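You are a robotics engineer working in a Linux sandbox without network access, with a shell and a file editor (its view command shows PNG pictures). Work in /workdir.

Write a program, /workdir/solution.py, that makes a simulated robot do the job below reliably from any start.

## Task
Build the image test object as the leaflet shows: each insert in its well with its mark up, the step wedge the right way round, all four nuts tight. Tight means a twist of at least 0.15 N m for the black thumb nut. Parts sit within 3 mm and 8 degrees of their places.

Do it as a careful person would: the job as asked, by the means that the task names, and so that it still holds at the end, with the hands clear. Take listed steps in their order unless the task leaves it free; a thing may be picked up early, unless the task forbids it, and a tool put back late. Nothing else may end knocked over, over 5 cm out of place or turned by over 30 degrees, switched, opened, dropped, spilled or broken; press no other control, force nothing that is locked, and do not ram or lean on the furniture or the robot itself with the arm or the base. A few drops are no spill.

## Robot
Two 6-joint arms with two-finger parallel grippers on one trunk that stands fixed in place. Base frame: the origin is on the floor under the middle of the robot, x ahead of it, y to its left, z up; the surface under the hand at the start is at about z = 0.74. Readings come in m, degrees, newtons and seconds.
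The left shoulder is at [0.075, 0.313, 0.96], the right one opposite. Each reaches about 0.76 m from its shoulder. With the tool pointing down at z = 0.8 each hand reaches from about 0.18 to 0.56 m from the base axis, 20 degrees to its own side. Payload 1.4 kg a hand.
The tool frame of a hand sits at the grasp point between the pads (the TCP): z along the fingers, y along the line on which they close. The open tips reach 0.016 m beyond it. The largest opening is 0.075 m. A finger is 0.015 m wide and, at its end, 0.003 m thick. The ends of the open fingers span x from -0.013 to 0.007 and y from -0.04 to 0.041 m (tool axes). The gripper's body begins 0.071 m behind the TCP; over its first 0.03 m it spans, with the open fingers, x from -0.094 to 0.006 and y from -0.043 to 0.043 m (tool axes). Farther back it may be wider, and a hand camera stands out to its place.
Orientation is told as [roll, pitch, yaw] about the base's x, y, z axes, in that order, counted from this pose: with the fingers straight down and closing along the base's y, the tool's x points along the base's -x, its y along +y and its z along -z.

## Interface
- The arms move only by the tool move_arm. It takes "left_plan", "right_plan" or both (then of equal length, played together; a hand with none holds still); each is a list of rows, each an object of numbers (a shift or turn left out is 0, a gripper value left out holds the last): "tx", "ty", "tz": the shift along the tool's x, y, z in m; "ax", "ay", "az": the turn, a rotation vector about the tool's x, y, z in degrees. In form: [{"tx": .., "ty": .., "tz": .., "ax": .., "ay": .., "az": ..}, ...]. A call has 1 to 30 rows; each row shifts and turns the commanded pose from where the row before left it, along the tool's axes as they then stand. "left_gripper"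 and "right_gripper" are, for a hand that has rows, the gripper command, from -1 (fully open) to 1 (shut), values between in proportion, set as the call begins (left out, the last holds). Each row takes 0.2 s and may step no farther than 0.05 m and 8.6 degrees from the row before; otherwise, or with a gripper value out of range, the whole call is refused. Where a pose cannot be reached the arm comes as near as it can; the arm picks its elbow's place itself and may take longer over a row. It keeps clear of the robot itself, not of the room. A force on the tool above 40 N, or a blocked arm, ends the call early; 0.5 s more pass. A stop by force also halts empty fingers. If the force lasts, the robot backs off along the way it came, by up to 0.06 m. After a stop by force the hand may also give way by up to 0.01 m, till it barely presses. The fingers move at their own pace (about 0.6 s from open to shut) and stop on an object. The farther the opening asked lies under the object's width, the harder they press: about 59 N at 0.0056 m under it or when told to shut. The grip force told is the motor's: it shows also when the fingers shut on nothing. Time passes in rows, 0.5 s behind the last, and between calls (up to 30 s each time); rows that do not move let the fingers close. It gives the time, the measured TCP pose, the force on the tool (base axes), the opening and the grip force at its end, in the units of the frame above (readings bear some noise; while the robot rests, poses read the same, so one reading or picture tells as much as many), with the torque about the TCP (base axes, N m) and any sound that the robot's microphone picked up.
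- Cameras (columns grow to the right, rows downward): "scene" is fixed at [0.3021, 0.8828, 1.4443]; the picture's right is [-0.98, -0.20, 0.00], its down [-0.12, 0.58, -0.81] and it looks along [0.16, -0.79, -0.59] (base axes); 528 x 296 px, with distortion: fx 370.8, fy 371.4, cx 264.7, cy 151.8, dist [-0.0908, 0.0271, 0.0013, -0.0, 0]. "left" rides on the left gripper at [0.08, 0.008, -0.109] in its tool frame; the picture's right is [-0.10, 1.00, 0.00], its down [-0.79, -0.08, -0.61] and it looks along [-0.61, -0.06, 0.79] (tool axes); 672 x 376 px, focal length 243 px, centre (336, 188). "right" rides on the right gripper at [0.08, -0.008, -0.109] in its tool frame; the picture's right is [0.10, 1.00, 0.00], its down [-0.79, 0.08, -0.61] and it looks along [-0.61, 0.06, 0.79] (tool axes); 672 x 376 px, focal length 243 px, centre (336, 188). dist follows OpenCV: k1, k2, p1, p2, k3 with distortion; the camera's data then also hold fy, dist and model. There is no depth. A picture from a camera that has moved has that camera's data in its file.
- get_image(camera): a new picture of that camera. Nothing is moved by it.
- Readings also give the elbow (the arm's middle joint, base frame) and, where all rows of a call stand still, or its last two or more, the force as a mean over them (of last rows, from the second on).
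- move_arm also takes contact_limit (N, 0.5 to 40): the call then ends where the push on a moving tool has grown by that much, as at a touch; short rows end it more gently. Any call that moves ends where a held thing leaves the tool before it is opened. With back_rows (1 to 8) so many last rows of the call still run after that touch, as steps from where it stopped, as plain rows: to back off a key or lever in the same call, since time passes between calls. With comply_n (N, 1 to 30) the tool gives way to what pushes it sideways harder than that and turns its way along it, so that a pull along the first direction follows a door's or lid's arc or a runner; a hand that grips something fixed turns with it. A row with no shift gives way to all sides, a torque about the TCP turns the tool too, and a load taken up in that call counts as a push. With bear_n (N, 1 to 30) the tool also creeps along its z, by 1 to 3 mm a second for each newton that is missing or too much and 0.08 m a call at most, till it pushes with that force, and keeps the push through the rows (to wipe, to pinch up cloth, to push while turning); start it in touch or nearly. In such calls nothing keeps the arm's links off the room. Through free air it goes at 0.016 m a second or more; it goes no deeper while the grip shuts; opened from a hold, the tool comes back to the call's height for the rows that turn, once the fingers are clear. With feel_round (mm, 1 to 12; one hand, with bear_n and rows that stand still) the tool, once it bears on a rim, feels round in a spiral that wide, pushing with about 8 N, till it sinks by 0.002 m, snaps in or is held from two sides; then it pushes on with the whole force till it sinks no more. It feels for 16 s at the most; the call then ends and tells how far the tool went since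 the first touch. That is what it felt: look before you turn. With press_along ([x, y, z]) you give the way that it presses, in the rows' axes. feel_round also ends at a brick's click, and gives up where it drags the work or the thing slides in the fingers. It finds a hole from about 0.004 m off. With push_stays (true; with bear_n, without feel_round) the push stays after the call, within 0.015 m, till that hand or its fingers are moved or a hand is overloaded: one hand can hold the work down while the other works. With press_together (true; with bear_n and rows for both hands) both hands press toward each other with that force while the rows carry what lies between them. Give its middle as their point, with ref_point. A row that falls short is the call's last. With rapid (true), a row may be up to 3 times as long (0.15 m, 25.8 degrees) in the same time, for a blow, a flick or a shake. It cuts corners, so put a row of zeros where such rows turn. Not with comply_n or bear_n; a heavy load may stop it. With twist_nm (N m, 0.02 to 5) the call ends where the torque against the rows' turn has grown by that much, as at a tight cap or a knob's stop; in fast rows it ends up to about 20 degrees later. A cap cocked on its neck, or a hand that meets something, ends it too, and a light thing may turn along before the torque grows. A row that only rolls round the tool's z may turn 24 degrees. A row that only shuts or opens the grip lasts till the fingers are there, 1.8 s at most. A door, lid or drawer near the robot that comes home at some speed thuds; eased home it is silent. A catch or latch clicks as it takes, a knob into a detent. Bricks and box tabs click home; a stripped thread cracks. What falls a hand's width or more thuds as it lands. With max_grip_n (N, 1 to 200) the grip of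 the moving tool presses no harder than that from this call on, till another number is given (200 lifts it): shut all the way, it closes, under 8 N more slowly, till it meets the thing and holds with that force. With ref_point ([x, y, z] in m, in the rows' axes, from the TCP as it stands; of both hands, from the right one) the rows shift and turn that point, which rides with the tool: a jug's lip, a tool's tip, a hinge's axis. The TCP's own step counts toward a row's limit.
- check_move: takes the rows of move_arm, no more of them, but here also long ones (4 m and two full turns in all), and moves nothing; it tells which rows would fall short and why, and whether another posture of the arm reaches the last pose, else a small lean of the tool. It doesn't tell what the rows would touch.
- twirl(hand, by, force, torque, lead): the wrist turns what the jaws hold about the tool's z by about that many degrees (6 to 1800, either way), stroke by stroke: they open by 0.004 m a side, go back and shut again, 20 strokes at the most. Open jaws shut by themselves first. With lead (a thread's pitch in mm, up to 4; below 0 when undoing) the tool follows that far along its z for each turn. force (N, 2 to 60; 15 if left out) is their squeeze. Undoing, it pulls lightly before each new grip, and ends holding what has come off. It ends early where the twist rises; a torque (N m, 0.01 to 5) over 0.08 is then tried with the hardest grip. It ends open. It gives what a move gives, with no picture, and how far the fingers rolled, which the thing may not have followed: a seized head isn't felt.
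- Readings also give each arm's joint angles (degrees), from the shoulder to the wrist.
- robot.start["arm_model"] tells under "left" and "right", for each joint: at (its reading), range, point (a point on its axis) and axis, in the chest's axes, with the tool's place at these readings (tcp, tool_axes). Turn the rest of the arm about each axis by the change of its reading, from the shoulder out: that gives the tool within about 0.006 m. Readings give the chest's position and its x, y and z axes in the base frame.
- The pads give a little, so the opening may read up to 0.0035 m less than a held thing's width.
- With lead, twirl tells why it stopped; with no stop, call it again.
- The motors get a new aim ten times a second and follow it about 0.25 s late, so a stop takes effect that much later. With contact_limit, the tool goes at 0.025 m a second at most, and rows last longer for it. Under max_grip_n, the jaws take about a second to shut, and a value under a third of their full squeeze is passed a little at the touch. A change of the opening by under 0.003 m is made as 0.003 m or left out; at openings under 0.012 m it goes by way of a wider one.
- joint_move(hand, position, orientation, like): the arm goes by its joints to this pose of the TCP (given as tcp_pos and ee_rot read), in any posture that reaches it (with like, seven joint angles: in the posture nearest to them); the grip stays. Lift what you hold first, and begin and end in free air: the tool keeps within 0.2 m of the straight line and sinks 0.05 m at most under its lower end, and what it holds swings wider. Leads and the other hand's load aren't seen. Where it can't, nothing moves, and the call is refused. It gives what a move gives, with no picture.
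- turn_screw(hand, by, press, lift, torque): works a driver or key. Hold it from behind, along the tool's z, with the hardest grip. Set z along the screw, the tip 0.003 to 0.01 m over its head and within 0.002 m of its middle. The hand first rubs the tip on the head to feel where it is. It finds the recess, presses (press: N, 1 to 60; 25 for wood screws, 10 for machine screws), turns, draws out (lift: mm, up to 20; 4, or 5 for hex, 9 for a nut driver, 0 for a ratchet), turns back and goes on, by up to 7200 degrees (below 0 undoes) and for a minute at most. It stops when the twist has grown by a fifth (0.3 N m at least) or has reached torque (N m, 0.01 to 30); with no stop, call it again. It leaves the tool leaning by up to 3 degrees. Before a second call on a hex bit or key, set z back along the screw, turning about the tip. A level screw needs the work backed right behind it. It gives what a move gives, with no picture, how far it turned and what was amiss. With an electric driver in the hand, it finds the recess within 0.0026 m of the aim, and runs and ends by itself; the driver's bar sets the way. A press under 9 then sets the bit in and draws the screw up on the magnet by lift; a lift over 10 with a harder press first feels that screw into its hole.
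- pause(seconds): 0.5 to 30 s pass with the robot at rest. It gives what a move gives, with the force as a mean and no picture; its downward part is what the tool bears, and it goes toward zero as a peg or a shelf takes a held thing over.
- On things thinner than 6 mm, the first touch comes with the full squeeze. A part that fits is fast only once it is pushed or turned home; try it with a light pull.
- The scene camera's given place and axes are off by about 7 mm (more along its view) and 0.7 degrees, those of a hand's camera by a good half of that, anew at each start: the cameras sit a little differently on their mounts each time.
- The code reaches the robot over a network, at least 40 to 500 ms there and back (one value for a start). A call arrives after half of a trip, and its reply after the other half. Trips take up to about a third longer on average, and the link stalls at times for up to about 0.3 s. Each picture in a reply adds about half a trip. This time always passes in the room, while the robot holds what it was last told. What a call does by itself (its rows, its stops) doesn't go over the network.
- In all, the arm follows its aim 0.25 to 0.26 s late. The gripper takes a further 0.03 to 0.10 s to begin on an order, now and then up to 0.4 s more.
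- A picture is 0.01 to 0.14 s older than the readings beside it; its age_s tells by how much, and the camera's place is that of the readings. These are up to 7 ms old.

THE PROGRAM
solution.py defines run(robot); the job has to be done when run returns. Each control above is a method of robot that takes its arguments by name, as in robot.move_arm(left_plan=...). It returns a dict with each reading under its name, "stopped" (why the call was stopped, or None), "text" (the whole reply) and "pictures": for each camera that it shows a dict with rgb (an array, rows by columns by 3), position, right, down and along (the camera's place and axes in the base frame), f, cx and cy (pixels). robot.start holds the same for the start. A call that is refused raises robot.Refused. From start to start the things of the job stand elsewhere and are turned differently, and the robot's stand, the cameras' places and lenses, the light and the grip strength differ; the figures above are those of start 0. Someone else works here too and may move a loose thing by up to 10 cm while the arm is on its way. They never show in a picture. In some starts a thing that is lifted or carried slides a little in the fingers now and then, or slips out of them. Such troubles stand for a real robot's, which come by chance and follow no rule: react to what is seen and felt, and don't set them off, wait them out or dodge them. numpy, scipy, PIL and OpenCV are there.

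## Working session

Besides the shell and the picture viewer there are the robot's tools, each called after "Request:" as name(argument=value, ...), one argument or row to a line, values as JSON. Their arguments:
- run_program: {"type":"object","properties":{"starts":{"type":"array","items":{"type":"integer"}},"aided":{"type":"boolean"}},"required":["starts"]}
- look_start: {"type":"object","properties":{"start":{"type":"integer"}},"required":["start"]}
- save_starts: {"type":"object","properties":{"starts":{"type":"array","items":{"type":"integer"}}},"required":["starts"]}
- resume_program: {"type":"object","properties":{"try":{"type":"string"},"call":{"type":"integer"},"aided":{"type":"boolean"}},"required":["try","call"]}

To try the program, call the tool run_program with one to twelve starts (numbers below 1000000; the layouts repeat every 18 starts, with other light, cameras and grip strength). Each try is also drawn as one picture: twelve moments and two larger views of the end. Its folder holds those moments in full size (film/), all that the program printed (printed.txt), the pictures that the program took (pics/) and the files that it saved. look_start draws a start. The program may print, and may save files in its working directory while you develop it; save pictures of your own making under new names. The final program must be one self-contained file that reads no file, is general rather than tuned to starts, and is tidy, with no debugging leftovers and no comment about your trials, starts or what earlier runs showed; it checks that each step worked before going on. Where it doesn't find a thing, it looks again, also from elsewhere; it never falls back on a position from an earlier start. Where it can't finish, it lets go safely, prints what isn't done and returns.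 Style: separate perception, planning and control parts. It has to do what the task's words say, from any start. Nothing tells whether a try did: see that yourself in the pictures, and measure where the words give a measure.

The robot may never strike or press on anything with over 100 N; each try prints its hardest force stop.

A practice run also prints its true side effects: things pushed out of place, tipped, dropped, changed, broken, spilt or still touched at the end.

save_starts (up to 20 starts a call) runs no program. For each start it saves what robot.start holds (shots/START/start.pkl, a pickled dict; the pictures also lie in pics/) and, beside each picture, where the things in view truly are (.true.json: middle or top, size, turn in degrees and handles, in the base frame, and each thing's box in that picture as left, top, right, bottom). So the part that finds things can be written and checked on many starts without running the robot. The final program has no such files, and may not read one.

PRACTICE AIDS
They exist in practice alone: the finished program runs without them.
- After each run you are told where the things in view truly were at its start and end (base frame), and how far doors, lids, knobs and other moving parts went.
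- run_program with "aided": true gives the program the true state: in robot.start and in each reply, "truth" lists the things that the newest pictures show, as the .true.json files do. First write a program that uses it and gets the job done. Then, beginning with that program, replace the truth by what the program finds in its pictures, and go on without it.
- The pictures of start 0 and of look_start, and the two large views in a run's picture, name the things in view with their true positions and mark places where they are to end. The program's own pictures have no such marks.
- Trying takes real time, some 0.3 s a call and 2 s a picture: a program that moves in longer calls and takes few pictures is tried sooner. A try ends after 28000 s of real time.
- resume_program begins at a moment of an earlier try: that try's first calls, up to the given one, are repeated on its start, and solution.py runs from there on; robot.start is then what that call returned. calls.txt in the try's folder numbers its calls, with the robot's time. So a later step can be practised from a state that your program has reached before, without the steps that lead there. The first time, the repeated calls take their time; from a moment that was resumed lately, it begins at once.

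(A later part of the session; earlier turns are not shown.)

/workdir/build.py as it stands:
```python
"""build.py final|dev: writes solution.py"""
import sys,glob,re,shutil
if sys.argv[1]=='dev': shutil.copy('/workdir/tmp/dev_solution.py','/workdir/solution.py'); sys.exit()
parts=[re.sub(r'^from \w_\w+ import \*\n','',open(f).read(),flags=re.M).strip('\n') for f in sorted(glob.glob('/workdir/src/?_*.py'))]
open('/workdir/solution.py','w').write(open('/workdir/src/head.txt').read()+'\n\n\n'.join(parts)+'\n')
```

```bash
cd /workdir && cat src/i_job.py
```

```text
from h_arm import *
# ----------------------------------------------------------------------------
# Control: the job
# ----------------------------------------------------------------------------

TOUR = [(75, 0.19, 0), (25, 0.15, 0), (10, 0.16, 35), (-25, 0.2, 0), (-75, 0.17, 0)]
SURVEY = [(0.3, 0.1, 0.27, 0), (0.3, 0.33, 0.25, 0), (0.48, 0.27, 0.22, 55), (0.6, 0.37, 0.2, 0),
          (0.6, 0.17, 0.2, 0), (0.48, 0.27, 0.22, -55)]
OVER_STUDS = STUD_HEIGHT + 0.008
CLEAR_HEIGHT = PLATE_TOP + 0.07
NUT_GRIP, NUT_OPENING = 25, NUT.width + 0.016
SNUG, TIGHT = 0.24, 0.33


class Job:
    """Builds the test object.

    toured holds where the plate lay when each arm was last calibrated, and berth where it was last brought.
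    """

    def __init__(self, robot):
        self.arms = {arm.model: arm for arm in (Arm(robot, "right"), Arm(robot, "left"))}
        self.bench, self.toured, self.berth, self.done, self.active = Bench(), {}, None, [], None

    # Looking around

    def park(self, arm):
        if np.abs(arm.joints - PARK).max() > 5:
            arm.travel(PARK, self.bench.blocks())

    def use(self, arm):
        """Gets the other arm out of the way, and this one calibrated where the plate now lies."""
        for other in self.arms.values():
            if other is not arm:
                self.park(other)
        self.active = arm
        if plate_shift(self.toured[arm], self.bench.plate) > 0.06:
            self.tour(arm)
        return arm

    def look_at(self, arm, target, height, swing, tilt=0):
        """A view of target; None if the arm cannot give one."""
        blocks = self.bench.blocks()
        joints = viewpoint(arm.model, blocks, target, height, swing, tilt)
        if joints is None:
            return None
        with contextlib.suppress(OutOfReach):
            arm.travel(joints, blocks, None if arm.held else OPEN)
        return arm.find_held(arm.look()) if arm.held else arm.look()

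    def tour(self, arm):
        """Calibrates an arm by views of the plate from several sides, and returns these.

        The other arm's tour tells where the plate lies, unless it has moved since.
        """
        bench, model = self.bench, arm.model
        anchor = next((plate for other, plate in self.toured.items()
                       if other is not arm and plate_shift(plate, bench.plate) < 0.06), None)
        for _ in range(3):
            sightings, views = [], []
            for swing, height, tilt in TOUR:
                view = self.look_at(arm, bench.plate[:3, 3], height, swing, tilt)
                fit = view and bench.track_plate(view)
                if fit:
                    sightings.append((arm.joints, inverse(view.camera) @ fit.pose, fit.deviation))
                    bench.plate = model.calibrate(sightings, anchor)
                    views.append(view)
            if len(views) > 2 and model.misfit < 1.6:
                break
            anchor = None
        else:
            raise Setback(f"the {arm.hand} arm could not be calibrated")
        for view, (joints, _, _) in zip(views, sightings):
            view.camera = model.camera(joints)
        model.known += [(sighting, bench.plate) for sighting in sightings]
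        self.toured[arm] = bench.plate
        return views

    def survey(self, arm):
        views = [self.look_at(arm, np.array([x, arm.model.side * y, TABLE]), height, swing)
                 for x, y, height, swing in SURVEY]
        return list(filter(None, views))

    def get_bearings(self):
        bench, views = self.bench, []
        for arm, other in itertools.permutations(self.arms.values()):
            self.park(other)
            self.active = arm
            for swing in (30, -10, 60):
                arm.travel(viewpoint(arm.model, bench.blocks(), WORK_CENTRE, 0.27, swing), bench.blocks())
                if arm.tune_camera() and bench.track_plate(arm.look(), 0.2):
                    break
            else:
                raise Setback("the pink plate was not found")
            views += self.tour(arm) + self.survey(arm)
        for view in views:
            bench.ground.add(view)
        bench.ground.clear(bench.plate)
        bench.observe(views)
        for kind in KINDS:
            self.search(kind, next((part.pose[:3, 3] for part in bench.likeliest(kind)), WORK_CENTRE))

    def find_plate(self, arm):
        """Finds the plate from where the hand is, or else from elsewhere; tells whether it lies as it did."""
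        bench, before, joints = self.bench, self.bench.plate, arm.joints
        if not bench.track_plate(arm.find_held(arm.look()) if arm.held else arm.look()):
            views = (self.look_at(arm, before[:3, 3], 0.22, swing) for swing in (0, 50, -50))
            if not any(view and bench.track_plate(view) for view in views):
                raise Setback("the pink plate was lost from sight")
        still = plate_shift(before, bench.plate) < 0.012
        if still and arm.joints is not joints:
            arm.travel(joints, bench.blocks())
        return still

    def approach(self, arm, goal, width=None):
        """Goes to the tool pose that goal gives over the plate, and follows the plate if it has moved."""
        for _ in range(3):
            arm.travel(goal(), self.bench.blocks(), width)
            if self.find_plate(arm):
                return
        raise Setback("the pink plate does not lie still")

    # The plate

    def bring_plate(self):
        """Slides the plate to where the arms reach all its open seats, unless it still lies there."""
        if self.berth is not None and plate_shift(self.berth, self.bench.plate) < 0.025:
            return
        for _ in range(5):
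            places = plate_route(self.bench, self.arms)
            choice = places and choose_haul(self.bench, self.arms, places)
            if not choice:
                break
            self.haul(self.use(self.arms[choice[0]]), *choice[1:])
        self.berth = self.bench.plate

    def haul(self, arm, handle, hold, plates):
        """Takes the plate by a handle and slides it. By a web, the hand also bears some of its weight."""
        bench, opening, planned = self.bench, handle.width + 0.017, self.bench.plate
        self.approach(arm, lambda: shifted(bench.plate @ hold, UP * (OVER_STUDS + WELL_DEPTH)), opening)
        arm.slide(shifted(bench.plate @ hold, UP * (handle.height - handle.grip + 0.008)), free=True)
        if not self.find_plate(arm) or plate_shift(planned, bench.plate) > 0.02:
            raise Setback("the pink plate has moved")
        start = bench.plate @ hold
        arm.slide(shifted(start, UP * (handle.height - handle.grip + 0.006)), start, pace=0.005)
        arm.close(40)
        if not arm.holds(handle.width):
            raise Setback(f"the fingers missed the {handle.name}")
        tools = [shifted(plate @ hold, UP * (bench.plate[2, 3] - PLATE_TOP)) for plate in plates]
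        steps = np.diff([tool[:3, 3] for tool in [start] + tools], axis=0)
        pushes = 2.5 * steps / np.maximum(np.linalg.norm(steps, axis=1, keepdims=True), 0.003)
        try:
            arm.trace(tools, push=pushes + 3.5 * UP * (handle is WEB), relax=False)
        finally:
            arm.release(opening)
            bench.plate = levelled(arm.tool @ inverse(hold), PLATE_TOP)
            arm.rise(0.06)
            self.find_plate(arm)

    # Taking and putting

    def plan(self, parts, seat):
        """The first of some parts that can be taken, and how: the arm, the opening, the grasp, and
        where to set the part down if it cannot go straight to its seat."""
        for room, part in itertools.product((TAKING, TAKING / 2), parts):
            choice = (choose_righting(self.bench, self.arms, part, room) if part.fallen
                      else choose_grasp(self.bench, self.arms, part, seat, room))
            if choice:
                return part, self.arms[choice[0]], part.kind.across(choice[1]) + room, *choice[1:]
        for part in parts:
            part.doubt()
        raise Setback(f"no {seat.kind.name} can be reached" if parts else f"no {seat.kind.name} was found")

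    def take(self, seat):
        """Picks up a part for a seat. Returns the arm, and where to set the part down if it must be."""
        bench, kind = self.bench, seat.kind
        parts = sorted(bench.likeliest(kind), key=lambda part: apart(part.pose, bench.plate))
        for _ in range(4):
            part, arm, opening, grasp, spot = self.plan(parts, seat)
            planned, over = part.pose, UP * headroom(kind, part.pose, part.pose @ grasp)
            self.use(arm).travel(shifted(planned @ grasp, over + 0.012 * UP), bench.blocks(), opening)
            if not bench.confirm(arm.look(), part) and part.doubts < 2:
                part.doubt()
                raise Setback(f"the {kind.name} is not where it was")
            if apart(part.pose, planned) < 0.013 and np.linalg.norm(difference(part.pose, planned)[3:]) < 10:
                break
        else:
            raise Setback(f"the {kind.name} does not lie still")
        tool, width = part.pose @ grasp, kind.across(grasp)
        arm.slide(shifted(tool, over + 0.008 * UP), tool, pace=0.008, free=True)
        if arm.tool[2, 3] > tool[2, 3] + 0.003:
            arm.slide(shifted(tool, -0.001 * UP), pace=0.003, width=width + LEAVING)
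        arm.close()
        if not arm.holds(width):
            part.doubt()
            raise Setback(f"the fingers missed the {kind.name}")
        arm.held, arm.grip = part, inverse(arm.tool) @ part.pose
        arm.grip[1, 3] = -arm.grip[1, 2] * (kind.grip + 0.005 - kind.height / 2) * (not part.fallen)
        bench.parts.remove(part)
        return arm, spot

    def let_go(self, arm):
        """Opens the fingers a little and lifts them clear of the part, which it returns."""
        part, kind, frame = arm.held, arm.held.kind, arm.tool @ arm.grip
        part.pose, part.views, part.seat = kind.settled(frame), [], None
        arm.release(arm.held_width + LEAVING)
        arm.rise(headroom(kind, frame, arm.tool) + 0.018)
        return part

    def set_down(self, arm, spot):
        """Sets the held part on the table."""
        arm.travel(shifted(spot @ inverse(arm.grip), UP * 0.015), self.bench.blocks())
        arm.slide(shifted(spot @ inverse(arm.grip), -0.003 * UP), pace=0.006)
        self.bench.parts.append(self.let_go(arm))

    def seated_tool(self, arm, seat):
        """The tool's pose with the held part home in a seat."""
        bench, kind, frame = self.bench, seat.kind, self.bench.home(seat)
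        if kind is NUT:
            spin = stroke(arm.model, frame, bench.blocks())[1] - bearing(inverse(arm.grip)[:3, 1]) + 90
        else:
            spin = choose_spin(arm.model, kind, arm.grip, frame, bench.blocks())
        if spin is None:
            raise Setback(f"the {kind.name} cannot be put in as it is held")
        return lambda rise=0.0: shifted(spun(bench.plate @ seat.frame, spin) @ inverse(arm.grip), rise * UP)

    def put(self, arm, seat):
        """Lowers the held part into its seat."""
        kind, tool = seat.kind, self.seated_tool(arm, seat)
        high = max(OVER_STUDS - seat.frame[2, 3] + kind.height / 2, seat.depth + 0.009)
        for attempt in range(4 if kind is NUT else 3):
            self.approach(arm, lambda: tool(high))
            arm.slide(tool(seat.depth + 0.007), tool(seat.depth + 0.004), free=True)
            arm.press([tool(seat.depth + rise / 1000) for rise in (2.5, 1, -0.5, -1.5, -2, -2, -2, -2)],
                      np.array([0, 0, 0, 1, 4, 7, 10, 11]) / 1000)
            if self.screw(arm, seat, tool, attempt > 0) if kind is NUT else self.sink(arm, seat, tool):
                return
        raise Setback(f"the {kind.name} did not go in")

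    def sink(self, arm, seat, tool):
        """Feels round where the part may bear on a rim, and takes it home once it is in; tells whether it is."""
        def rise():
            return arm.tool[2, 3] - tool()[2, 3]

        def feel_round():
            arm.press([shifted(tool(rise()), 0.006 * share * heading(1440 * share))
                       for share in np.linspace(0, 1, 30)], 0.008)

        if rise() > seat.depth - 0.005 or seat.kind is WEDGE:
            feel_round()
        if rise() > seat.depth - 0.004:
            return False
        if rise() > 0.001:
            arm.slide(shifted(arm.tool, -UP * (rise() + 0.004)), pace=0.008)
        if rise() > 0.003:
            feel_round()
        return rise() < 0.004 and apart(arm.tool, tool()) < 0.007

    def screw(self, arm, seat, tool, seek):
        """Gives the nut a first turn, with seek after feeling round for the stud; tells whether the thread holds it."""
        frame = self.bench.plate @ seat.frame
        _, first, last = stroke(arm.model, self.bench.home(seat), self.bench.blocks())
        down = tool(arm.tool[2, 3] - tool()[2, 3])
        if seek:
            arm.press([shifted(down, 0.004 * math.sin(math.pi * share) * heading(1080 * share))
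                       for share in np.linspace(0, 1, 20)], 0.01)
        arm.press(rolls(down, frame, last - first), 0.011, rapid=True)
        before = arm.tool
        arm.slide(shifted(before, 0.012 * UP), pace=0.006)
        threaded = arm.tool[2, 3] - before[2, 3] < 0.0043 + 0.001 * arm.load
        if threaded:
            arm.slide(before)
        return threaded

    def inspect(self, arm, seat):
        """Makes sure that a seat's part is home, if need be by looking from elsewhere too.

        A part that is not there, or sits badly and is no nut, leaves the seat open again.
        """
        bench, seen, lodgings = self.bench, False, []
        for swing in (None, 40, -40):
            view = arm.look() if swing is None else self.look_at(arm, (bench.plate @ seat.frame)[:3, 3], 0.15, swing)
            if view and bench.track_plate(view):
                seen, lodging = True, bench.lodging(view, seat)
                lodgings += [] if lodging is None else [lodging]
                if lodgings and np.mean([seat.flaw(lodging) for lodging in lodgings]) < 1:
                    return
        if seen and not (lodgings and seat.kind is NUT):
            bench.filled.remove(seat)
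            bench.parts += [Part(seat.kind, bench.plate @ seat.frame @ lodging, 1.0, seat) for lodging in lodgings[:1]]
            seat.play *= 1.5
        raise Setback(f"the {seat.kind.name} is not home in its seat")

    # The nuts

    @contextlib.contextmanager
    def at_nut(self, arm, seat, share):
        """Has the open fingers around the nut on a stud, so far through a stroke, and lifts them off afterwards.

        Gives the tool's pose, the nut's frame and the angle of a stroke.
        """
        bench = self.bench
        _, first, last = stroke(arm.model, bench.home(seat), bench.blocks())
        grasp = seat.frame @ grasp_pose(NUT, first + share * (last - first), 0)
        self.approach(arm, lambda: shifted(bench.plate @ grasp, 0.028 * UP), NUT_OPENING)
        arm.slide(shifted(bench.plate @ grasp, 0.024 * UP), bench.plate @ grasp, free=True)
        yield bench.plate @ grasp, bench.plate @ seat.frame, last - first
        arm.release(NUT_OPENING)
        arm.rise(0.03)

    def run_down(self, arm, seat):
        """Turns the nut on a stud in quick strokes till it resists."""
        with self.at_nut(arm, seat, 0) as (tool, frame, angle), contextlib.suppress(Setback):
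            onward = rolls(tool, frame, angle)
            for _ in range(16):
                arm.close(NUT_GRIP)
                if not arm.holds(NUT.width) or arm.twist(onward, 0.004, SNUG, rapid=True):
                    break
                arm.trace([arm.tool] + rolls(onward[-1], frame, -angle), width=NUT_OPENING, rapid=True, relax=False)

    def pull_tight(self, arm, seat):
        """Turns the nut on a stud slowly, with the hardest grip, till it stands the twist."""
        with self.at_nut(arm, seat, 0.5) as (_, frame, _):
            arm.close(200)
            tight = arm.twist([rolls(arm.tool, frame, -angle)[-1] for angle in range(1, 29)], 0.0, TIGHT)
            if not (tight and arm.holds(NUT.width)):
                raise Setback("the nut is not tight yet")

    def tighten(self, seat):
        """Tightens the nut on a stud, with the arm at work unless the other does it much more easily."""
        frame, blocks = self.bench.home(seat), self.bench.blocks()
        arm = self.use(self.arms[min(self.arms, key=lambda model: stroke(model, frame, blocks)[0]
                                     - (model is self.active.model))])
        self.run_down(arm, seat)
        self.inspect(arm, seat)
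        self.pull_tight(arm, seat)

    # Setbacks

    def close_ups(self, point):
        arm = min(self.arms.values(), key=lambda arm: arm.model.distance(point))
        return [(arm, point * (1, 1, 0) + UP * TABLE, 0.19, swing) for swing in (0, 60, -60)]

    def search(self, kind, near):
        """Looks for parts of a kind till none is missing: around a point, then all over the table,
        and more closely at whatever it has only glimpsed."""
        bench, examined = self.bench, []
        stops = self.close_ups(near) + [
            (self.arms[model], np.array([x, model.side * y, TABLE]), height - 0.03, swing + 20)
            for model in sorted(self.arms, key=lambda model: model.distance(near)) for x, y, height, swing in SURVEY]
        while stops and len(bench.likeliest(kind)) < bench.missing(kind):
            arm, *stop = stops.pop(0)
            view = self.look_at(self.use(arm), *stop)
            if view:
                bench.track_plate(view)
                bench.observe([view], fallen=True)
            for part in bench.parts:
                if part.kind is kind and view in part.views and part not in examined + bench.likeliest(kind):
                    examined.append(part)
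                    stops[:0] = self.close_ups(part.pose[:3, 3])[:2]

    def free_hand(self, arm):
        """Sets down what the fingers still hold, and lifts them clear."""
        bench = self.bench
        if arm.held and arm.holds(arm.held_width):
            kind = arm.held.kind
            frame = kind.settled(arm.tool @ arm.grip)
            hands = [(arm.model, 180 - lean_of(arm.tool))]
            for spot, spin in itertools.product(itertools.islice(free_spots(bench, kind, hands, [frame[:3, 3]]), 8),
                                                (0, 45, -45, 90, -90)):
                goal = kind.resting(spun(spot, spin) @ pose(rotation=frame[:3, :3]), TABLE)
                if effort(arm.model, goal @ inverse(arm.grip), arm.held_width + LEAVING, bench.blocks()) < math.inf:
                    return self.set_down(arm, goal)
            raise Setback(f"there is no room to set the {kind.name} down")
        arm.release(np.clip(arm.width + LEAVING, 0.02, OPEN))
        if arm.tool[2, 3] < CLEAR_HEIGHT - 0.005:
            arm.rise(CLEAR_HEIGHT - arm.tool[2, 3])

    def recover(self, seat):
        """Frees the hand after a setback and looks for a part that is lost, first in its seat."""
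        bench, arm, kind = self.bench, self.active, seat.kind
        tool = arm.tool
        self.free_hand(arm)
        if len(bench.likeliest(kind)) < bench.missing(kind) and apart(tool, bench.plate @ seat.frame) < 0.08:
            if seat not in bench.filled:
                bench.filled.append(seat)
                with contextlib.suppress(Setback):
                    self.inspect(arm, seat)
        self.search(kind, tool[:3, 3])

    # The steps

    def fill(self, seat):
        """Brings a part into a seat, or else to where it can be taken for that."""
        if not self.bench.likeliest(seat.kind):
            self.search(seat.kind, WORK_CENTRE)
        arm, spot = self.take(seat)
        if spot is None:
            self.put(arm, seat)
            self.let_go(arm)
            self.bench.filled.append(seat)
        else:
            self.set_down(arm, spot)

    def finish(self, seat):
        if seat.kind is NUT:
            self.tighten(seat)
        else:
            self.inspect(self.active, seat)
        self.done.append(seat)

    def complete(self, seat):
        """Works on a seat till it is done, and recovers from setbacks."""
        troubled = False
        for _ in range(16):
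            try:
                if troubled:
                    self.recover(seat)
                troubled = False
                self.bring_plate()
                if seat not in self.bench.filled:
                    self.fill(seat)
                if seat in self.bench.filled:
                    self.finish(seat)
                    return
            except Setback as setback:
                print(f"Trying again: {setback}.")
                troubled = True
        raise Setback(f"the {seat.kind.name} could not be put in")

    def withdraw(self):
        """Lets go safely and takes both hands away."""
        for step, arm in itertools.product((self.free_hand, self.park), self.arms.values()):
            with contextlib.suppress(Setback):
                step(arm)

    def steps(self):
        return [self.get_bearings] + [functools.partial(self.complete, seat) for seat in self.bench.seats]


def run(robot):
    job = Job(robot)
    try:
        for step in job.steps():
            step()
    except Setback as setback:
        print(f"Giving up: {setback}.")
    finally:
        job.withdraw()
    left = [seat.kind.name for seat in job.bench.seats if seat not in job.done]
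    print(f"Not done: {', '.join(left)}." if left else "The test object is built and its nuts are tight.")
```

```bash
cd /workdir && cat src/h_arm.py; (time ./r g13 038) 2>&1 | tail -20; rm -f dev.txt
```

```text
from g_plan import *
# ----------------------------------------------------------------------------
# Control: one arm
# ----------------------------------------------------------------------------

PARK = np.array([-25.0, 15, 90, 70, 90, 0])
GRIP_FORCE = 30


class Setback(Exception):
    """A step did not work."""


class OutOfReach(Setback):
    """An arm cannot take a pose."""


class Arm:
    """Moves an arm along joint paths, making up for the friction and the softness of its joints.

    lags holds how far each joint trails its command, going down and going up. held is the part
    in the fingers and grip its pose in the tool frame.
    """

    def __init__(self, robot, hand):
        self.robot, self.hand, self.model = robot, hand, ArmModel(robot.start, hand)
        self.lags = np.array([[-0.33, -0.7, -0.45, -0.35, -0.45, -0.42], [0.27, 0.7, 0.35, 0.4, 0.45, 0.42]])
        self.gains, self.held, self.grip = np.ones(3), None, None
        self.read(robot.start)
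        self.anchor()

    def read(self, reply):
        """Takes the joints from a reply, refined by the tool pose, which is told more finely."""
        self.reply, self.width = reply, reply[self.hand + "_grip_width"]
        joints = np.array(reply[self.hand + "_joint angles"])[JOINTS]
        tool, jacobian = self.model.chain.jacobian(joints)
        weights = np.array([1000.0] * 3 + [1] * 3)
        system = np.vstack([jacobian * weights[:, None], np.eye(6)])
        wanted = np.r_[difference(read_pose(reply, self.hand), tool) * weights, np.zeros(6)]
        self.joints = joints + np.linalg.lstsq(system, wanted, rcond=None)[0]

    @property
    def tool(self):
        return self.model.tool(self.joints)

    @property
    def held_width(self):
        return self.held.kind.across(inverse(self.grip))

    @property
    def load(self):
        """The force that pulls the tool down."""
        return -self.reply[self.hand + "_contact_force"][2]

    def anchor(self):
        """Sets the commanded pose to the present one, so that it is known exactly."""
        reply, hand = self.reply, self.hand
        self.command, self.adrift = read_pose(reply, hand), False
        with contextlib.suppress(self.robot.Refused):
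            self.read(self.robot.joint_move(hand=hand, position=list(reply[hand + "_tcp_pos"]),
                                            orientation=list(reply[hand + "_ee_rot"]),
                                            like=list(reply[hand + "_joint angles"])))

    def commands(self, path, pushes, relax):
        """Joint commands that lead the path by friction and by the forces to be exerted.

        With relax they end where friction holds the joints from both sides. Also gives the way
        that each joint last went.
        """
        middle, band = self.lags.mean(0), np.diff(self.lags, axis=0)[0] / 2
        load = UP * (self.held.kind.weight if self.held else 0)
        commands, ways = [], np.zeros(6)
        for before, joints, push in zip([self.joints] + path, path, np.broadcast_to(pushes, (len(path), 3))):
            ways = np.where(np.abs(joints - before) > 0.01, np.sign(joints - before), ways)
            commands.append(joints + middle + band * ways + self.model.lean(joints, push + load))
        return commands + [commands[-1], commands[-1] - band * ways] * relax, ways

    def rows(self, commands, scale):
        """The rows for joint commands, rounded as the robot rounds them, with the poses they give."""
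        rows, reached = [], self.command
        for joints in commands:
            start, goal = reached, self.model.chain.forward(joints)
            whole = difference(goal, start)
            count = int(max(np.linalg.norm(whole[:3]) / 0.049, np.linalg.norm(whole[3:]) / 8.5) / scale) + 1
            for part in range(1, count + 1):
                step = inverse(reached) @ nudged(start, whole * part / count)
                shift, spin = np.round(step[:3, 3], 4), np.round(turn_of(step[:3, :3]), 2)
                reached = reached @ pose(shift, turn(spin))
                rows.append((dict(zip(("tx", "ty", "tz", "ax", "ay", "az"), np.r_[shift, spin].tolist())), reached))
        return rows

    def send(self, rows, width, **options):
        if width is not None:
            options[self.hand + "_gripper"] = float(np.clip(1 - 2 * width / OPEN, -1, 1))
        for first in range(0, len(rows), 30):
            plan, poses = zip(*rows[first:first + 30])
            try:
                self.read(self.robot.move_arm(**{self.hand + "_plan": list(plan)}, **options))
            except self.robot.Refused as refusal:
                raise Setback(f"a move was refused ({refusal})") from refusal
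            self.command = poses[-1]
            if self.reply["stopped"] or "out of reach" in self.reply["text"]:
                self.command, self.adrift = read_pose(self.reply, self.hand), True
                raise Setback((self.reply["stopped"] or self.out_of_reach()).split(";")[0])
        if self.held and not self.holds(self.held_width):
            raise Setback(f"the {self.held.kind.name} has left the fingers")

    def play(self, path, width=None, push=0.0, relax=True, free=False, **options):
        """Follows a joint path. From a path through free air it learns the joints' lags."""
        commands, ways = self.commands(path, push, relax)
        self.send(self.rows(commands, 3 if options.get("rapid") else 1), width, **options)
        if free:
            self.lags += 0.5 * np.clip(path[-1] - self.joints, -0.4, 0.4) * [ways < 0, ways > 0]

    def slide(self, *tools, pace=0.01, **options):
        """Goes straight from one tool pose to the next."""
        path = [self.joints]
        for tool in tools:
            path += line(self.model, path[-1], tool, pace) or self.out_of_reach()
        self.play(path[1:], **options)

    def rise(self, height):
        """Goes straight up, or by the shoulder alone where the arm cannot."""
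        tool = self.tool
        swing = np.eye(6)[1] * math.degrees(height / self.model.distance(tool[:3, 3]))
        path = lift(self.model, self.joints, tool[2, 3] + height, 0.015)
        self.play(path[1:] if path else [self.joints - swing * share for share in eased(height / 0.015)])

    def trace(self, tools, **options):
        """Goes through tool poses, one to a row."""
        self.play(follow(self.model, self.joints, tools) or self.out_of_reach(), **options)

    def press(self, tools, depths, **options):
        """Goes through tool poses and bears straight down on each, as if to go so much deeper."""
        give = self.model.chain.jacobian(self.joints)[1][2] @ self.model.lean(self.joints, UP)
        self.trace(tools, push=np.outer(depths, -UP / give), relax=False, **options)

    def twist(self, tools, depth, torque, **options):
        """Presses through tool poses that turn what the fingers hold; tells whether that resisted with a torque."""
        try:
            self.press(tools, depth, twist_nm=torque, **options)
        except Setback as setback:
            if "torque grew" in str(setback):
                return True
            raise
        return False

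    def travel(self, goal, blocks, width=None):
        """Goes over all blocks to some joint angles or to a tool pose."""
        joints = goal if goal.ndim == 1 else self.model.solve(goal)
        if joints is None:
            self.out_of_reach()
        if self.adrift:
            self.anchor()
        points = hand_points(round(max(self.width, width or 0), 2))
        if self.held:
            points = np.vstack([points, apply(self.grip, self.held.kind.bulk)])
        self.play(route(self.model, self.joints, joints, points, blocks), width, free=True)

    def out_of_reach(self):
        raise OutOfReach(f"the {self.hand} arm does not reach there")

    def holds(self, width):
        return abs(self.width + 0.001 - width) < 0.0035

    def close(self, force=GRIP_FORCE):
        self.send([({"tz": 0.0}, self.command)], 0.0, max_grip_n=force)

    def release(self, width):
        """Stops pressing on what the fingers hold, then opens them."""
        self.held = None
        self.play([self.joints], relax=False)
        self.send([({"tz": 0.0}, self.command)], width)

    def picture(self):
        return self.robot.get_image(camera=self.hand)["pictures"][self.hand]

    def look(self, picture=None):
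        view = View(picture or self.picture(), self.model.camera(self.joints), self.gains)
        return view.without([apply(self.tool, solid) for solid in hand_solids(self.width)], 3)

    def tune_camera(self):
        """Finds the camera's colour cast and its place on the hand; tells whether the fingers showed."""
        picture = self.picture()
        self.gains = self.gains * colour_gains(self.look(picture))
        return self.model.find_fingers([self.robot.start["pictures"][self.hand], picture], self.width)

    def find_held(self, view):
        """Corrects the grip by how the held part shows; returns the view without that part."""
        kind, frame = self.held.kind, self.tool @ self.grip
        axes = turn((0, 0, bearing(self.tool[:3, 1]) - 90))
        for guesses, least in (([frame], 0.5), (kind.rivals(frame), 0.6)):
            trials = [(Sighting(view, kind, guess, [0.0007, 0.0005, 0.0025, 0.5, kind.sway, 3], axes=axes,
                                start=shifted(guess, axes @ (x, 0, z))), guess)
                      for guess in guesses for x, z in box((0, 0.002, -0.002), (0, -0.003, -0.006))]
            best, guess = max(trials, key=lambda trial: trial[0].score, default=(None, None))
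            if best and best.quality > least:
                self.grip = inverse(self.tool) @ kind.turned_like(best.pose, guess)
                break
        return view.without([] if kind is COVER else [apply(self.tool @ self.grip, kind.corners)], 2)
asis cover-direct 6, insert-NONE 1, insert-direct 53, nut-direct 8, nut-relay 15, plug-direct 5, spacer-direct 24, wedge-direct 6, t 0.7
moved cover-direct 5, cover-relay 1, insert-direct 49, insert-relay 5, nut-direct 17, nut-relay 6, plug-direct 5, spacer-direct 23, spacer-relay 1, wedge-NONE 1, wedge-direct 5, t 0.8
lying insert-NONE 2, insert-relay 52, nut-NONE 3, nut-relay 20, plug-relay 5, spacer-relay 24, t 0.5
over insert-relay 54, nut-relay 23, t 3.0
lying nut [21. -8.]; lying nut [ 63. -17.]; lying nut [66. 27.]; lying insert [22.  2.]; moved wedge [65. 31.]; asis insert [64. 45.]; lying insert [62. 29.];

real	3m56.001s
user	7m42.231s
sys	0m0.178s
```

```bash
cd /workdir && awk 'length>120' src/*.py; echo '{}' > tmp/cfg.json; python3 build.py dev; cat solution.py; cat ev sl
```

```text
import sys, glob, json, traceback; sys.path[:0]=['/workdir','/workdir/src']
import devlog
from devlog import *
def run(robot):
    C=json.load(open('/workdir/tmp/cfg.json')); robot=Spy(robot); first=0
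    if C.get('run'):
        first=C['ck']; job=restore(glob.glob('/workdir/runs/%s*/ck%02d.pkl'%(C['run'],first))[0],robot)
    else: job=Job(robot)
    JOB[0]=job
    if 'drops' in C: chaos_plan(robot,C)
    try:
        if C.get('script'): exec(open('/workdir/tmp/'+C['script']+'.py').read(),dict(globals(),job=job,robot=robot)); return
        for k,step in list(enumerate(job.steps()))[first:C.get('stop',99)]:
            chaos_step(job,k); step(); checkpoint(job,k+1)
        if C.get('probe'): probe(job)
    except Exception as e:
        note(traceback.format_exc()); print('FAILED',repr(e))
    finally:
        if not C.get('stop') and not C.get('script'): job.withdraw(); final(job)
        save(start=robot.start)
#!/bin/sh
# ev RUN_startN from [width]: events only
awk -F'[[ ]' -v a=${2:-0} '$2>=a' /workdir/runs/$1/dev.txt | grep -E "CHAOS|PRINT|STOPPED|SOUND|grasp [1-9][0-9]|THREADED F" | grep -v "torque grew\|chaos drop" | sed 's/  */ /g; s/\[ /[/g; s/ \]/]/g; s/ insert//; s/ [0-9]*s\]/]/; s/PRINT Trying again://; s/array//; s/ ,/,/g' | awk '{k=$0; sub(/^[^]]*]/,"",k); if(k!=p && k!=q)print; q=p; p=k}' | cut -c1-${3:-110}
#!/bin/sh
# sl RUN from to [width]: slice of the dev log
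awk -F'[[ ]' -v a=$2 -v b=$3 '$2>=a && $2<=b' /workdir/runs/$1/dev.txt | sed 's/<fill//; s/  */ /g; s/\[ /[/g; s/ \]/]/g; s/ insert//; s/ [0-9]*s\]/]/' | grep -v "release\|<let_go\|torque grew" | cut -c1-${4:-130}
```

Request:
run_program(
  starts=[14125,17152,15134],
  aided=true,
)

```text
start 14125: the program ran to its end; ended at 1275 s after 580 calls; force stops 0; side effects: none; picture: runs/047_start14125/film.png
truly, at the start (base frame, m): pink insert plate middle [0.485, 0.04, 0.766], turned -101.0 degrees; blue fibre insert middle [0.542, 0.288, 0.758], turned -92.0 degrees; yellow speck insert middle [0.648, 0.351, 0.758], turned -92.0 degrees; green mass insert middle [0.592, 0.221, 0.758], turned -92.0 degrees; green mass insert middle [0.646, 0.285, 0.758], turned -92.0 degrees; blue fibre insert middle [0.596, 0.353, 0.758], turned -92.0 degrees; yellow speck insert middle [0.54, 0.222, 0.758], turned -92.0 degrees; yellow speck insert middle [0.594, 0.287, 0.758], turned -92.0 degrees; green mass insert middle [0.544, 0.354, 0.758], turned -92.0 degrees; blue fibre insert middle [0.644, 0.219, 0.758], turned -92.0 degrees; step wedge middle [0.437, 0.255, 0.758], turned -2.0 degrees; clear cover plate middle [0.545, -0.176, 0.753], turned 0.0 degrees; red contrast plug middle [0.357, -0.199, 0.751], turned -97.0 degrees; white spacer middle [0.492, 0.356, 0.753], turned -92.0 degrees; white spacer middle [0.49, 0.29, 0.753], turned -92.0 degrees; white spacer middle [0.488, 0.224, 0.753], turned -92.0 degrees
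truly, at the end (base frame, m): pink insert plate middle [0.321, -0.029, 0.766], turned -90.0 degrees; blue fibre insert middle [0.359, 0.025, 0.764], turned -90.0 degrees; yellow speck insert middle [0.283, 0.026, 0.764], turned -162.0 degrees; green mass insert middle [0.359, -0.05, 0.764], turned -165.0 degrees; green mass insert middle [0.283, -0.013, 0.764], turned -170.0 degrees; blue fibre insert middle [0.283, -0.051, 0.764], turned 95.0 degrees; yellow speck insert middle [0.358, -0.012, 0.764], turned -19.0 degrees; yellow speck insert middle [0.32, -0.051, 0.764], turned -172.0 degrees; green mass insert middle [0.322, 0.025, 0.764], turned -123.0 degrees; blue fibre insert middle [0.321, -0.012, 0.764], turned -93.0 degrees; step wedge middle [0.321, -0.088, 0.764], turned -90.0 degrees; clear cover plate middle [0.32, -0.028, 0.788], turned -90.0 degrees; red contrast plug middle [0.32, -0.028, 0.795], turned -79.0 degrees; white spacer middle [0.266, -0.114, 0.77], turned -165.0 degrees; white spacer middle [0.375, -0.114, 0.77], turned 124.0 degrees; white spacer middle [0.267, 0.058, 0.77], turned -124.0 degrees

start 17152: the program ran to its end; ended at 1224 s after 595 calls; force stops 0; side effects: none; picture: runs/047_start17152/film.png
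truly, at the start (base frame, m): pink insert plate middle [0.508, 0.04, 0.766], turned -106.0 degrees; blue fibre insert middle [0.549, 0.284, 0.758], turned -89.0 degrees; yellow speck insert middle [0.652, 0.351, 0.758], turned -89.0 degrees; green mass insert middle [0.602, 0.218, 0.758], turned -89.0 degrees; green mass insert middle [0.653, 0.285, 0.758], turned -89.0 degrees; blue fibre insert middle [0.6, 0.35, 0.758], turned -89.0 degrees; yellow speck insert middle [0.55, 0.218, 0.758], turned -89.0 degrees; yellow speck insert middle [0.601, 0.284, 0.758], turned -89.0 degrees; green mass insert middle [0.548, 0.35, 0.758], turned -89.0 degrees; blue fibre insert middle [0.654, 0.219, 0.758], turned -89.0 degrees; step wedge middle [0.445, 0.246, 0.758], turned 1.0 degrees; clear cover plate middle [0.545, -0.176, 0.753], turned 0.0 degrees; red contrast plug middle [0.33, -0.315, 0.751], turned 53.0 degrees; white spacer middle [0.496, 0.349, 0.753], turned -89.0 degrees; white spacer middle [0.497, 0.283, 0.753], turned -89.0 degrees; white spacer middle [0.498, 0.217, 0.753], turned -89.0 degrees
truly, at the end (base frame, m): pink insert plate middle [0.362, -0.002, 0.766], turned -75.0 degrees; blue fibre insert middle [0.384, 0.06, 0.764], turned -69.0 degrees; yellow speck insert middle [0.31, 0.04, 0.764], turned -147.0 degrees; green mass insert middle [0.404, -0.013, 0.764], turned -153.0 degrees; green mass insert middle [0.321, 0.004, 0.764], turned -146.0 degrees; blue fibre insert middle [0.33, -0.033, 0.764], turned 107.0 degrees; yellow speck insert middle [0.394, 0.023, 0.764], turned -1.0 degrees; yellow speck insert middle [0.367, -0.023, 0.764], turned -152.0 degrees; green mass insert middle [0.347, 0.05, 0.764], turned -148.0 degrees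; blue fibre insert middle [0.357, 0.014, 0.764], turned -79.0 degrees; step wedge middle [0.377, -0.059, 0.764], turned -75.0 degrees; clear cover plate middle [0.361, -0.003, 0.788], turned -75.0 degrees; red contrast plug middle [0.361, -0.003, 0.795], turned 105.0 degrees; white spacer middle [0.331, -0.099, 0.77], turned 142.0 degrees; white spacer middle [0.436, -0.071, 0.77], turned -128.0 degrees; white spacer middle [0.288, 0.067, 0.77], turned -126.0 degrees

start 15134: the program ran to its end; ended at 1278 s after 613 calls; force stops 0; side effects: none; picture: runs/047_start15134/film.png
truly, at the start (base frame, m): pink insert plate middle [0.454, -0.053, 0.766], turned 90.0 degrees; blue fibre insert middle [0.545, 0.19, 0.758], turned -90.0 degrees; yellow speck insert middle [0.649, 0.256, 0.758], turned -90.0 degrees; green mass insert middle [0.597, 0.124, 0.758], turned -90.0 degrees; green mass insert middle [0.649, 0.19, 0.758], turned -90.0 degrees; blue fibre insert middle [0.597, 0.256, 0.758], turned -90.0 degrees; yellow speck insert middle [0.545, 0.124, 0.758], turned -90.0 degrees; yellow speck insert middle [0.597, 0.19, 0.758], turned -90.0 degrees; green mass insert middle [0.545, 0.256, 0.758], turned -90.0 degrees; blue fibre insert middle [0.649, 0.124, 0.758], turned -90.0 degrees; step wedge middle [0.441, 0.154, 0.758], turned 0.0 degrees; clear cover plate middle [0.545, -0.276, 0.753], turned 0.0 degrees; red contrast plug middle [0.392, -0.306, 0.751], turned -173.0 degrees; white spacer middle [0.493, 0.256, 0.753], turned -90.0 degrees; white spacer middle [0.493, 0.19, 0.753], turned -90.0 degrees; white spacer middle [0.493, 0.124, 0.753], turned -90.0 degrees
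truly, at the end (base frame, m): pink insert plate middle [0.323, 0.001, 0.766], turned 100.0 degrees; blue fibre insert middle [0.296, -0.059, 0.764], turned -79.0 degrees; yellow speck insert middle [0.371, -0.046, 0.764], turned -116.0 degrees; green mass insert middle [0.282, 0.016, 0.764], turned -154.0 degrees; green mass insert middle [0.364, -0.009, 0.764], turned -154.0 degrees; blue fibre insert middle [0.357, 0.029, 0.764], turned -79.0 degrees; yellow speck insert middle [0.289, -0.022, 0.764], turned -116.0 degrees; yellow speck insert middle [0.319, 0.022, 0.764], turned 172.0 degrees; green mass insert middle [0.333, -0.053, 0.764], turned -137.0 degrees; blue fibre insert middle [0.326, -0.015, 0.764], turned -83.0 degrees; step wedge middle [0.313, 0.059, 0.764], turned 100.0 degrees; clear cover plate middle [0.323, 0.0, 0.788], turned -80.0 degrees; red contrast plug middle [0.324, 0.0, 0.795], turned -127.0 degrees; white spacer middle [0.362, 0.095, 0.77], turned -135.0 degrees; white spacer middle [0.255, 0.077, 0.77], turned -119.0 degrees; white spacer middle [0.392, -0.074, 0.77], turned -149.0 degrees
```

```bash
cd /workdir && for s in 14125 17152 15134; do echo == $s; ./ev 047_start$s; cat runs/047_start$s/printed.txt | tail -3; done; cat tmp/cfg_chaos.json; grep -n "def chaos_plan" -A75 devlog.py; grep CHECK runs/047_start*/dev.txt | grep -E "CHECK\w* (15|11|16|20)\b"
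```

```text
== 14125
== 17152
== 15134
[508] STOPPED stopped in row 4 (left hand): the held thing left the tool; the commanded pose is now the measur
[508]  stopped in row 4 (left hand): the held thing left the tool.
[521] grasp 90 nut [40.5 0.5 79.6] ('L', 62, ([38.4, 27.2]))
{"probe":1,"seed":1,"drops":[[1,2,3,4,5,6,7,8,9],[11,12,13,14,15,15,15],[16,17],[18,19],[20]],"moves":[6,9,11,13,15,16,18,20]}
144:def chaos_plan(robot,C):
145-    rng=CH['rng']=np.random.default_rng(int(robot.start['pictures']['scene']['rgb'].sum())+C.get('seed',0))
146-    CH['drops']={int(rng.choice(g)) for g in C['drops']}
147-    CH['move']=int(rng.choice(C['moves'])) if C.get('moves') else None
148-    note('CHAOS plan',CH['drops'],CH['move'])
149-_play=Arm.play
150-def chaos_play(s,path,*a,**k):
151-    if s.held and CH['step'] in CH['drops'] and len(path)>7 and tag(1,1)=='travel':
152-        CH['drops'].discard(CH['step']); cut=int(CH['rng'].integers(2,len(path)-2)); name=s.held.kind.name
153-        rows=s.rows(s.commands(path[:cut+2],0.,False)[0],1); s.send(rows[:cut],None); held,s.held=s.held,None
154-        s.send(rows[cut:],s.width+0.006); note('CHAOS drop',name,s.tool[:3,3]*100); s.close(); s.held=held
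155-        raise Setback('chaos drop')
156-    return _play(s,path,*a,**k)
157-Arm.play=chaos_play
158-def chaos_step(job,k):
159-    CH['step']=k; b=job.bench; rng=CH['rng']
160-    if k!=CH['move']: return
161-    p0=b.plate; start=np.r_[p0[:2,3],yaw_of(p0)]
162-    for _ in range(60):
163-        goal=start+np.r_[(rng.uniform(.05,.1)*heading(rng.uniform(0,360)))[:2],rng.uniform(-20,20)]
164-        pl=[start+(goal-start)*s for s in eased(9)]
165-        if goal[0]<.255 or b.room(carried(np.array(pl),PLATE_RIM)).min()<.008: continue
166-        c=choose_haul(b,job.arms,pl)
167-        if c and len(c[3])>=len(pl)-3: break
168-    else: return
169-    arm=job.use(job.arms[c[0]]); job.haul(arm,*c[1:]); note('CHAOS moved',difference(b.plate,p0)*MM,c[1].name); b.plate=p0
runs/047_start14125/dev.txt:[202 413s] CHECKPOINT 11 call 202 cpu 33
runs/047_start14125/dev.txt:[261 539s] CHECKPOINT 15 call 261 cpu 38
runs/047_start14125/dev.txt:[284 588s] CHECKPOINT 16 call 284 cpu 41
runs/047_start14125/dev.txt:[560 1242s] CHECKPOINT 20 call 560 cpu 55
runs/047_start15134/dev.txt:[210 414s] CHECKPOINT 11 call 210 cpu 32
runs/047_start15134/dev.txt:[262 512s] CHECKPOINT 15 call 262 cpu 38
runs/047_start15134/dev.txt:[286 558s] CHECKPOINT 16 call 286 cpu 40
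runs/047_start15134/dev.txt:[592 1243s] CHECKPOINT 20 call 592 cpu 56
runs/047_start17152/dev.txt:[223 439s] CHECKPOINT 11 call 223 cpu 35
runs/047_start17152/dev.txt:[278 542s] CHECKPOINT 15 call 278 cpu 41
runs/047_start17152/dev.txt:[301 586s] CHECKPOINT 16 call 301 cpu 44
runs/047_start17152/dev.txt:[575 1193s] CHECKPOINT 20 call 575 cpu 55
```

```bash
cd /workdir && ./sl 047_start15134 495 540 170; sed -n 505,510p runs/047_start15134/calls.txt | cut -c1-300
```

```text
[495] move slide<set_down 5 miss [0.2 2.3 6.3 0.5 -0.2 0.1] w22.4 z760.3
[498] grasp 0 nut [36.8 21. 75.] ('L', 0, False)
[501] move travel<take 13 miss [-0.5 0.7 -0.7 0.2 -0.1 0.3] w41.8 z784.7
[502] confirm nut True d [1.3 5. -3.2 -0. -0. -0.] err None
[503] move slide<take 7 miss [0.5 1.3 -0.2 0.1 -0. 0.2] w41.8 z760.4
[504] close w23.2 29.1
[505] move travel<approach<put 23 miss [0.6 0.2 -1.8 0.2 0.1 0.1] w23.2 z816.5
[506] held q0.86 c0.99 s0.53 d [0.5 0.2 -0.6 0. -0.4 -0.]
[506] plate find_plate<approach n137 q0.81 d[3.1 2.4 -0.3 0.8 -0.3 0.5] err[22.7 0.5 -0.6 -0. 0.1 -0.6]
[507] move slide<put 4 miss [-0.1 1.5 0.5 0.1 -0.1 0.] w23.2 z814.4
[508] STOPPED stopped in row 4 (left hand): the held thing left the tool; the commanded pose is now the measured one
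[508] PRINT Trying again: stopped in row 4 (left hand): the held thing left the tool.
[511] move rise<free_hand<recover 3 miss [-0.6 0. -1.2 0. 0.2 -0.1] w20.0 z828.8
[512] plate inspect<recover n137 q0.82 d[-0.3 -0.5 -0.4 0.2 -0.3 -0.2] err[21.4 -0. -1. 0.2 -0.2 -0.8]
[512] height None q0.15 c0.97 s0.77 true 
[515] plate inspect<recover n174 q0.76 d[-0.7 1.1 0.5 0.3 0.5 0.1] err[20.7 1.1 -0.4 0.5 0.3 -0.7]
[515] height None q0.17 c0.94 s1.00 true 
[517] plate inspect<recover n275 q0.81 d[0.3 0.1 0.1 -0.6 -0.4 -0.1] err[21.1 1.2 -0.3 -0.1 -0.1 -0.8]
[517] height None q0.15 c1.00 s1.00 true 
[519] plate search<recover n317 q0.83 d[-0.3 0.2 -0.1 0.3 -0.1 0.1] err[20.7 1.4 -0.4 0.2 -0.3 -0.7]
[521] plate search<recover n162 q0.73 d[1.2 -0.3 0.1 -0. 0.3 -0.] err[21.9 1.1 -0.3 0.2 0.1 -0.7]
[521] searched nut [(array([40.5, 0.5, 79.6]), 90, np.float64(0.7))]
[521] grasp 90 nut [40.5 0.5 79.6] ('L', 62, array([38.4, 27.2]))
[523] move travel<take 33 miss [0.3 -0.5 0.1 -0.1 0.3 -0.1] w42.1 z836.7
[524] confirm nut True d [-0.1 -2.4 -0.1 0. -0.1 1.6] err None
[525] move slide<take 7 miss [-0.1 -0.6 1.5 -0.2 -0. 0.] w42.1 z807.0
[526] close w21.6 28.9
[528] move travel<set_down 33 miss [-1.8 0.2 -0.6 0.1 0.4 0.1] w21.6 z773.7
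[529] move slide<set_down 5 miss [-2. -0.5 3.4 -0.1 -0.5 -0.1] w21.6 z759.6
[532] grasp 0 nut [38.2 27.1 75.1] ('L', 0, False)
[533] move travel<take 13 miss [0.9 -1. 0.2 -0.2 0. -0.1] w42.4 z786.2
[534] confirm nut True d [-0.8 0.3 -3.7 0. -0. -0.] err None
[535] move slide<take 7 miss [-0.8 0.5 -0.6 0.1 0. 0.] w42.4 z760.2
[536] close w21.6 29.2
[537] move travel<approach<put 20 miss [-0.1 1.2 0.6 0.3 0. -0.1] w21.6 z820.9
[538] held q0.81 c0.99 s0.53 d [0.4 0. -1. 0. -0.6 -0.]
[538] plate find_plate<approach n133 q0.77 d[-0.2 -0.6 -0.2 -0.1 -0.2 -0.1] err[21.6 0.5 -0.5 0.1 -0.1 -0.8]
[539] move slide<put 4 miss [1.6 -0.8 0.5 -0. -0.2 0.1] w21.6 z814.5
[540] move trace<press<put 8 miss [0.9 1.9 0.8 0. -0.2 0.1] w21.6 z808.8
[540] CONTACT nut -1.2 off [0.9 1.9]
505 1054.8 s move_arm
506 1054.9 s get_image
507 1056.9 s move_arm
508 1058.3 s move_arm
509 1059.1 s move_arm
510 1060.2 s move_arm
```

```bash
cd /workdir && for d in runs/04[3567]_* runs/038_*; do [ -f $d/dev.txt ] && awk -v d=$d '/grasp .* nut/{n=1} n&&/close w/{w=$4; n=0; m=1} m&&/THREADED|left the tool|<set_down/{print w, ($0~/THREADED T/?"ok":($0~/THREADED F/?"F":($0~/left the/?"LEFT":"relay"))); m=0}' $d/dev.txt; done | awk '{w=substr($1,2); k=sprintf("%.1f %s",int(w*2.5)/2.5,$2); c[k]++} END{for(k in c)print k,c[k]}' | sort; grep -n "^NUT\|^SPACER\|^PLUG\|^COVER\|^WEDGE" src/d_parts.py; grep -n "class Nut" -A22 src/d_parts.py
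```

```text
21.2 F 2
21.2 ok 7
21.2 relay 2
21.6 F 3
21.6 ok 19
21.6 relay 3
22.0 F 1
22.0 ok 7
22.4 ok 13
22.4 relay 5
22.8 F 3
22.8 ok 32
22.8 relay 26
23.2 LEFT 1
23.2 ok 1
23.2 relay 3
358:SPACER = Round("spacer", 0.008, 0.018, 0.006, GREY_HUE, WHITE, bore=0.0034)
359:NUT = Nut("nut", 0.0122, 0.014, 0.0045, GREY_HUE, BLACK, bore=0.003)
360:PLUG = Round("red plug", 0.012, 0.022, 0.0135, (0.87, 0.07, 0.06), (0, -0.6, -0.4), fillet=0.002)
361:WEDGE = Wedge("step wedge", 0.016, 0.028, 0.013)
362:COVER = Cover("cover", 0.036, 0.019, 0.0085)
189:class Nut(Round):
190-    """A thumb nut: a wide head on a thin neck."""
191-
192-    neck, neck_radius = 0.005, 0.007
193-
194-    def outline(self, eye):
195-        half = self.height / 2
196-        head, neck = (self.radius, self.neck - half, half), (self.neck_radius, -half, self.neck - half)
197-        outlines = [cylinder_edges(eye, *head, self.fillet, BLACK), cylinder_edges(eye, *neck, self.fillet, BLACK, 24)]
198-        return np.vstack([rows[~crossing(eye, rows[:, :3], *other)] for rows, other in zip(outlines, (neck, head))])
199-
200-    def wrong_way_up(self, view, frame):
201-        """Seen at a slant, the dark bore shows either in the head's upper face or a neck's height above it."""
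202-        slant = math.degrees(math.acos(unit(view.eye - frame[:3, 3])[2]))
203-        face = apply(frame, UP * self.neck / 2) + UP * (self.height - self.neck) / 2
204-        bores = face + np.vstack([0.001 * spokes(8), 0.0022 * spokes(8)]) + np.outer((0, self.neck), UP)[:, None]
205-        low, high = np.log(sample(view.image, view.project(bores), 0).sum(2) + 1e-3).mean(1)
206-        neck_up = high - low < 0.01 * (slant - 10)
207-        return slant > 15 and abs(frame[2, 2]) > 0.95 and neck_up == (frame[2, 2] > 0)
208-
209-
210-class Insert(Round):
211-    """An insert. The dark mark on its white label repeats so many times a turn, first at mark_yaw."""
```

```bash
cd /workdir && echo '{"seed":3,"drops":[[1,2,3,4,5,6,7,8,9],[11,12,13,14],[15]],"stop":16}' > tmp/cfg.json
```

```text
(no output)
```

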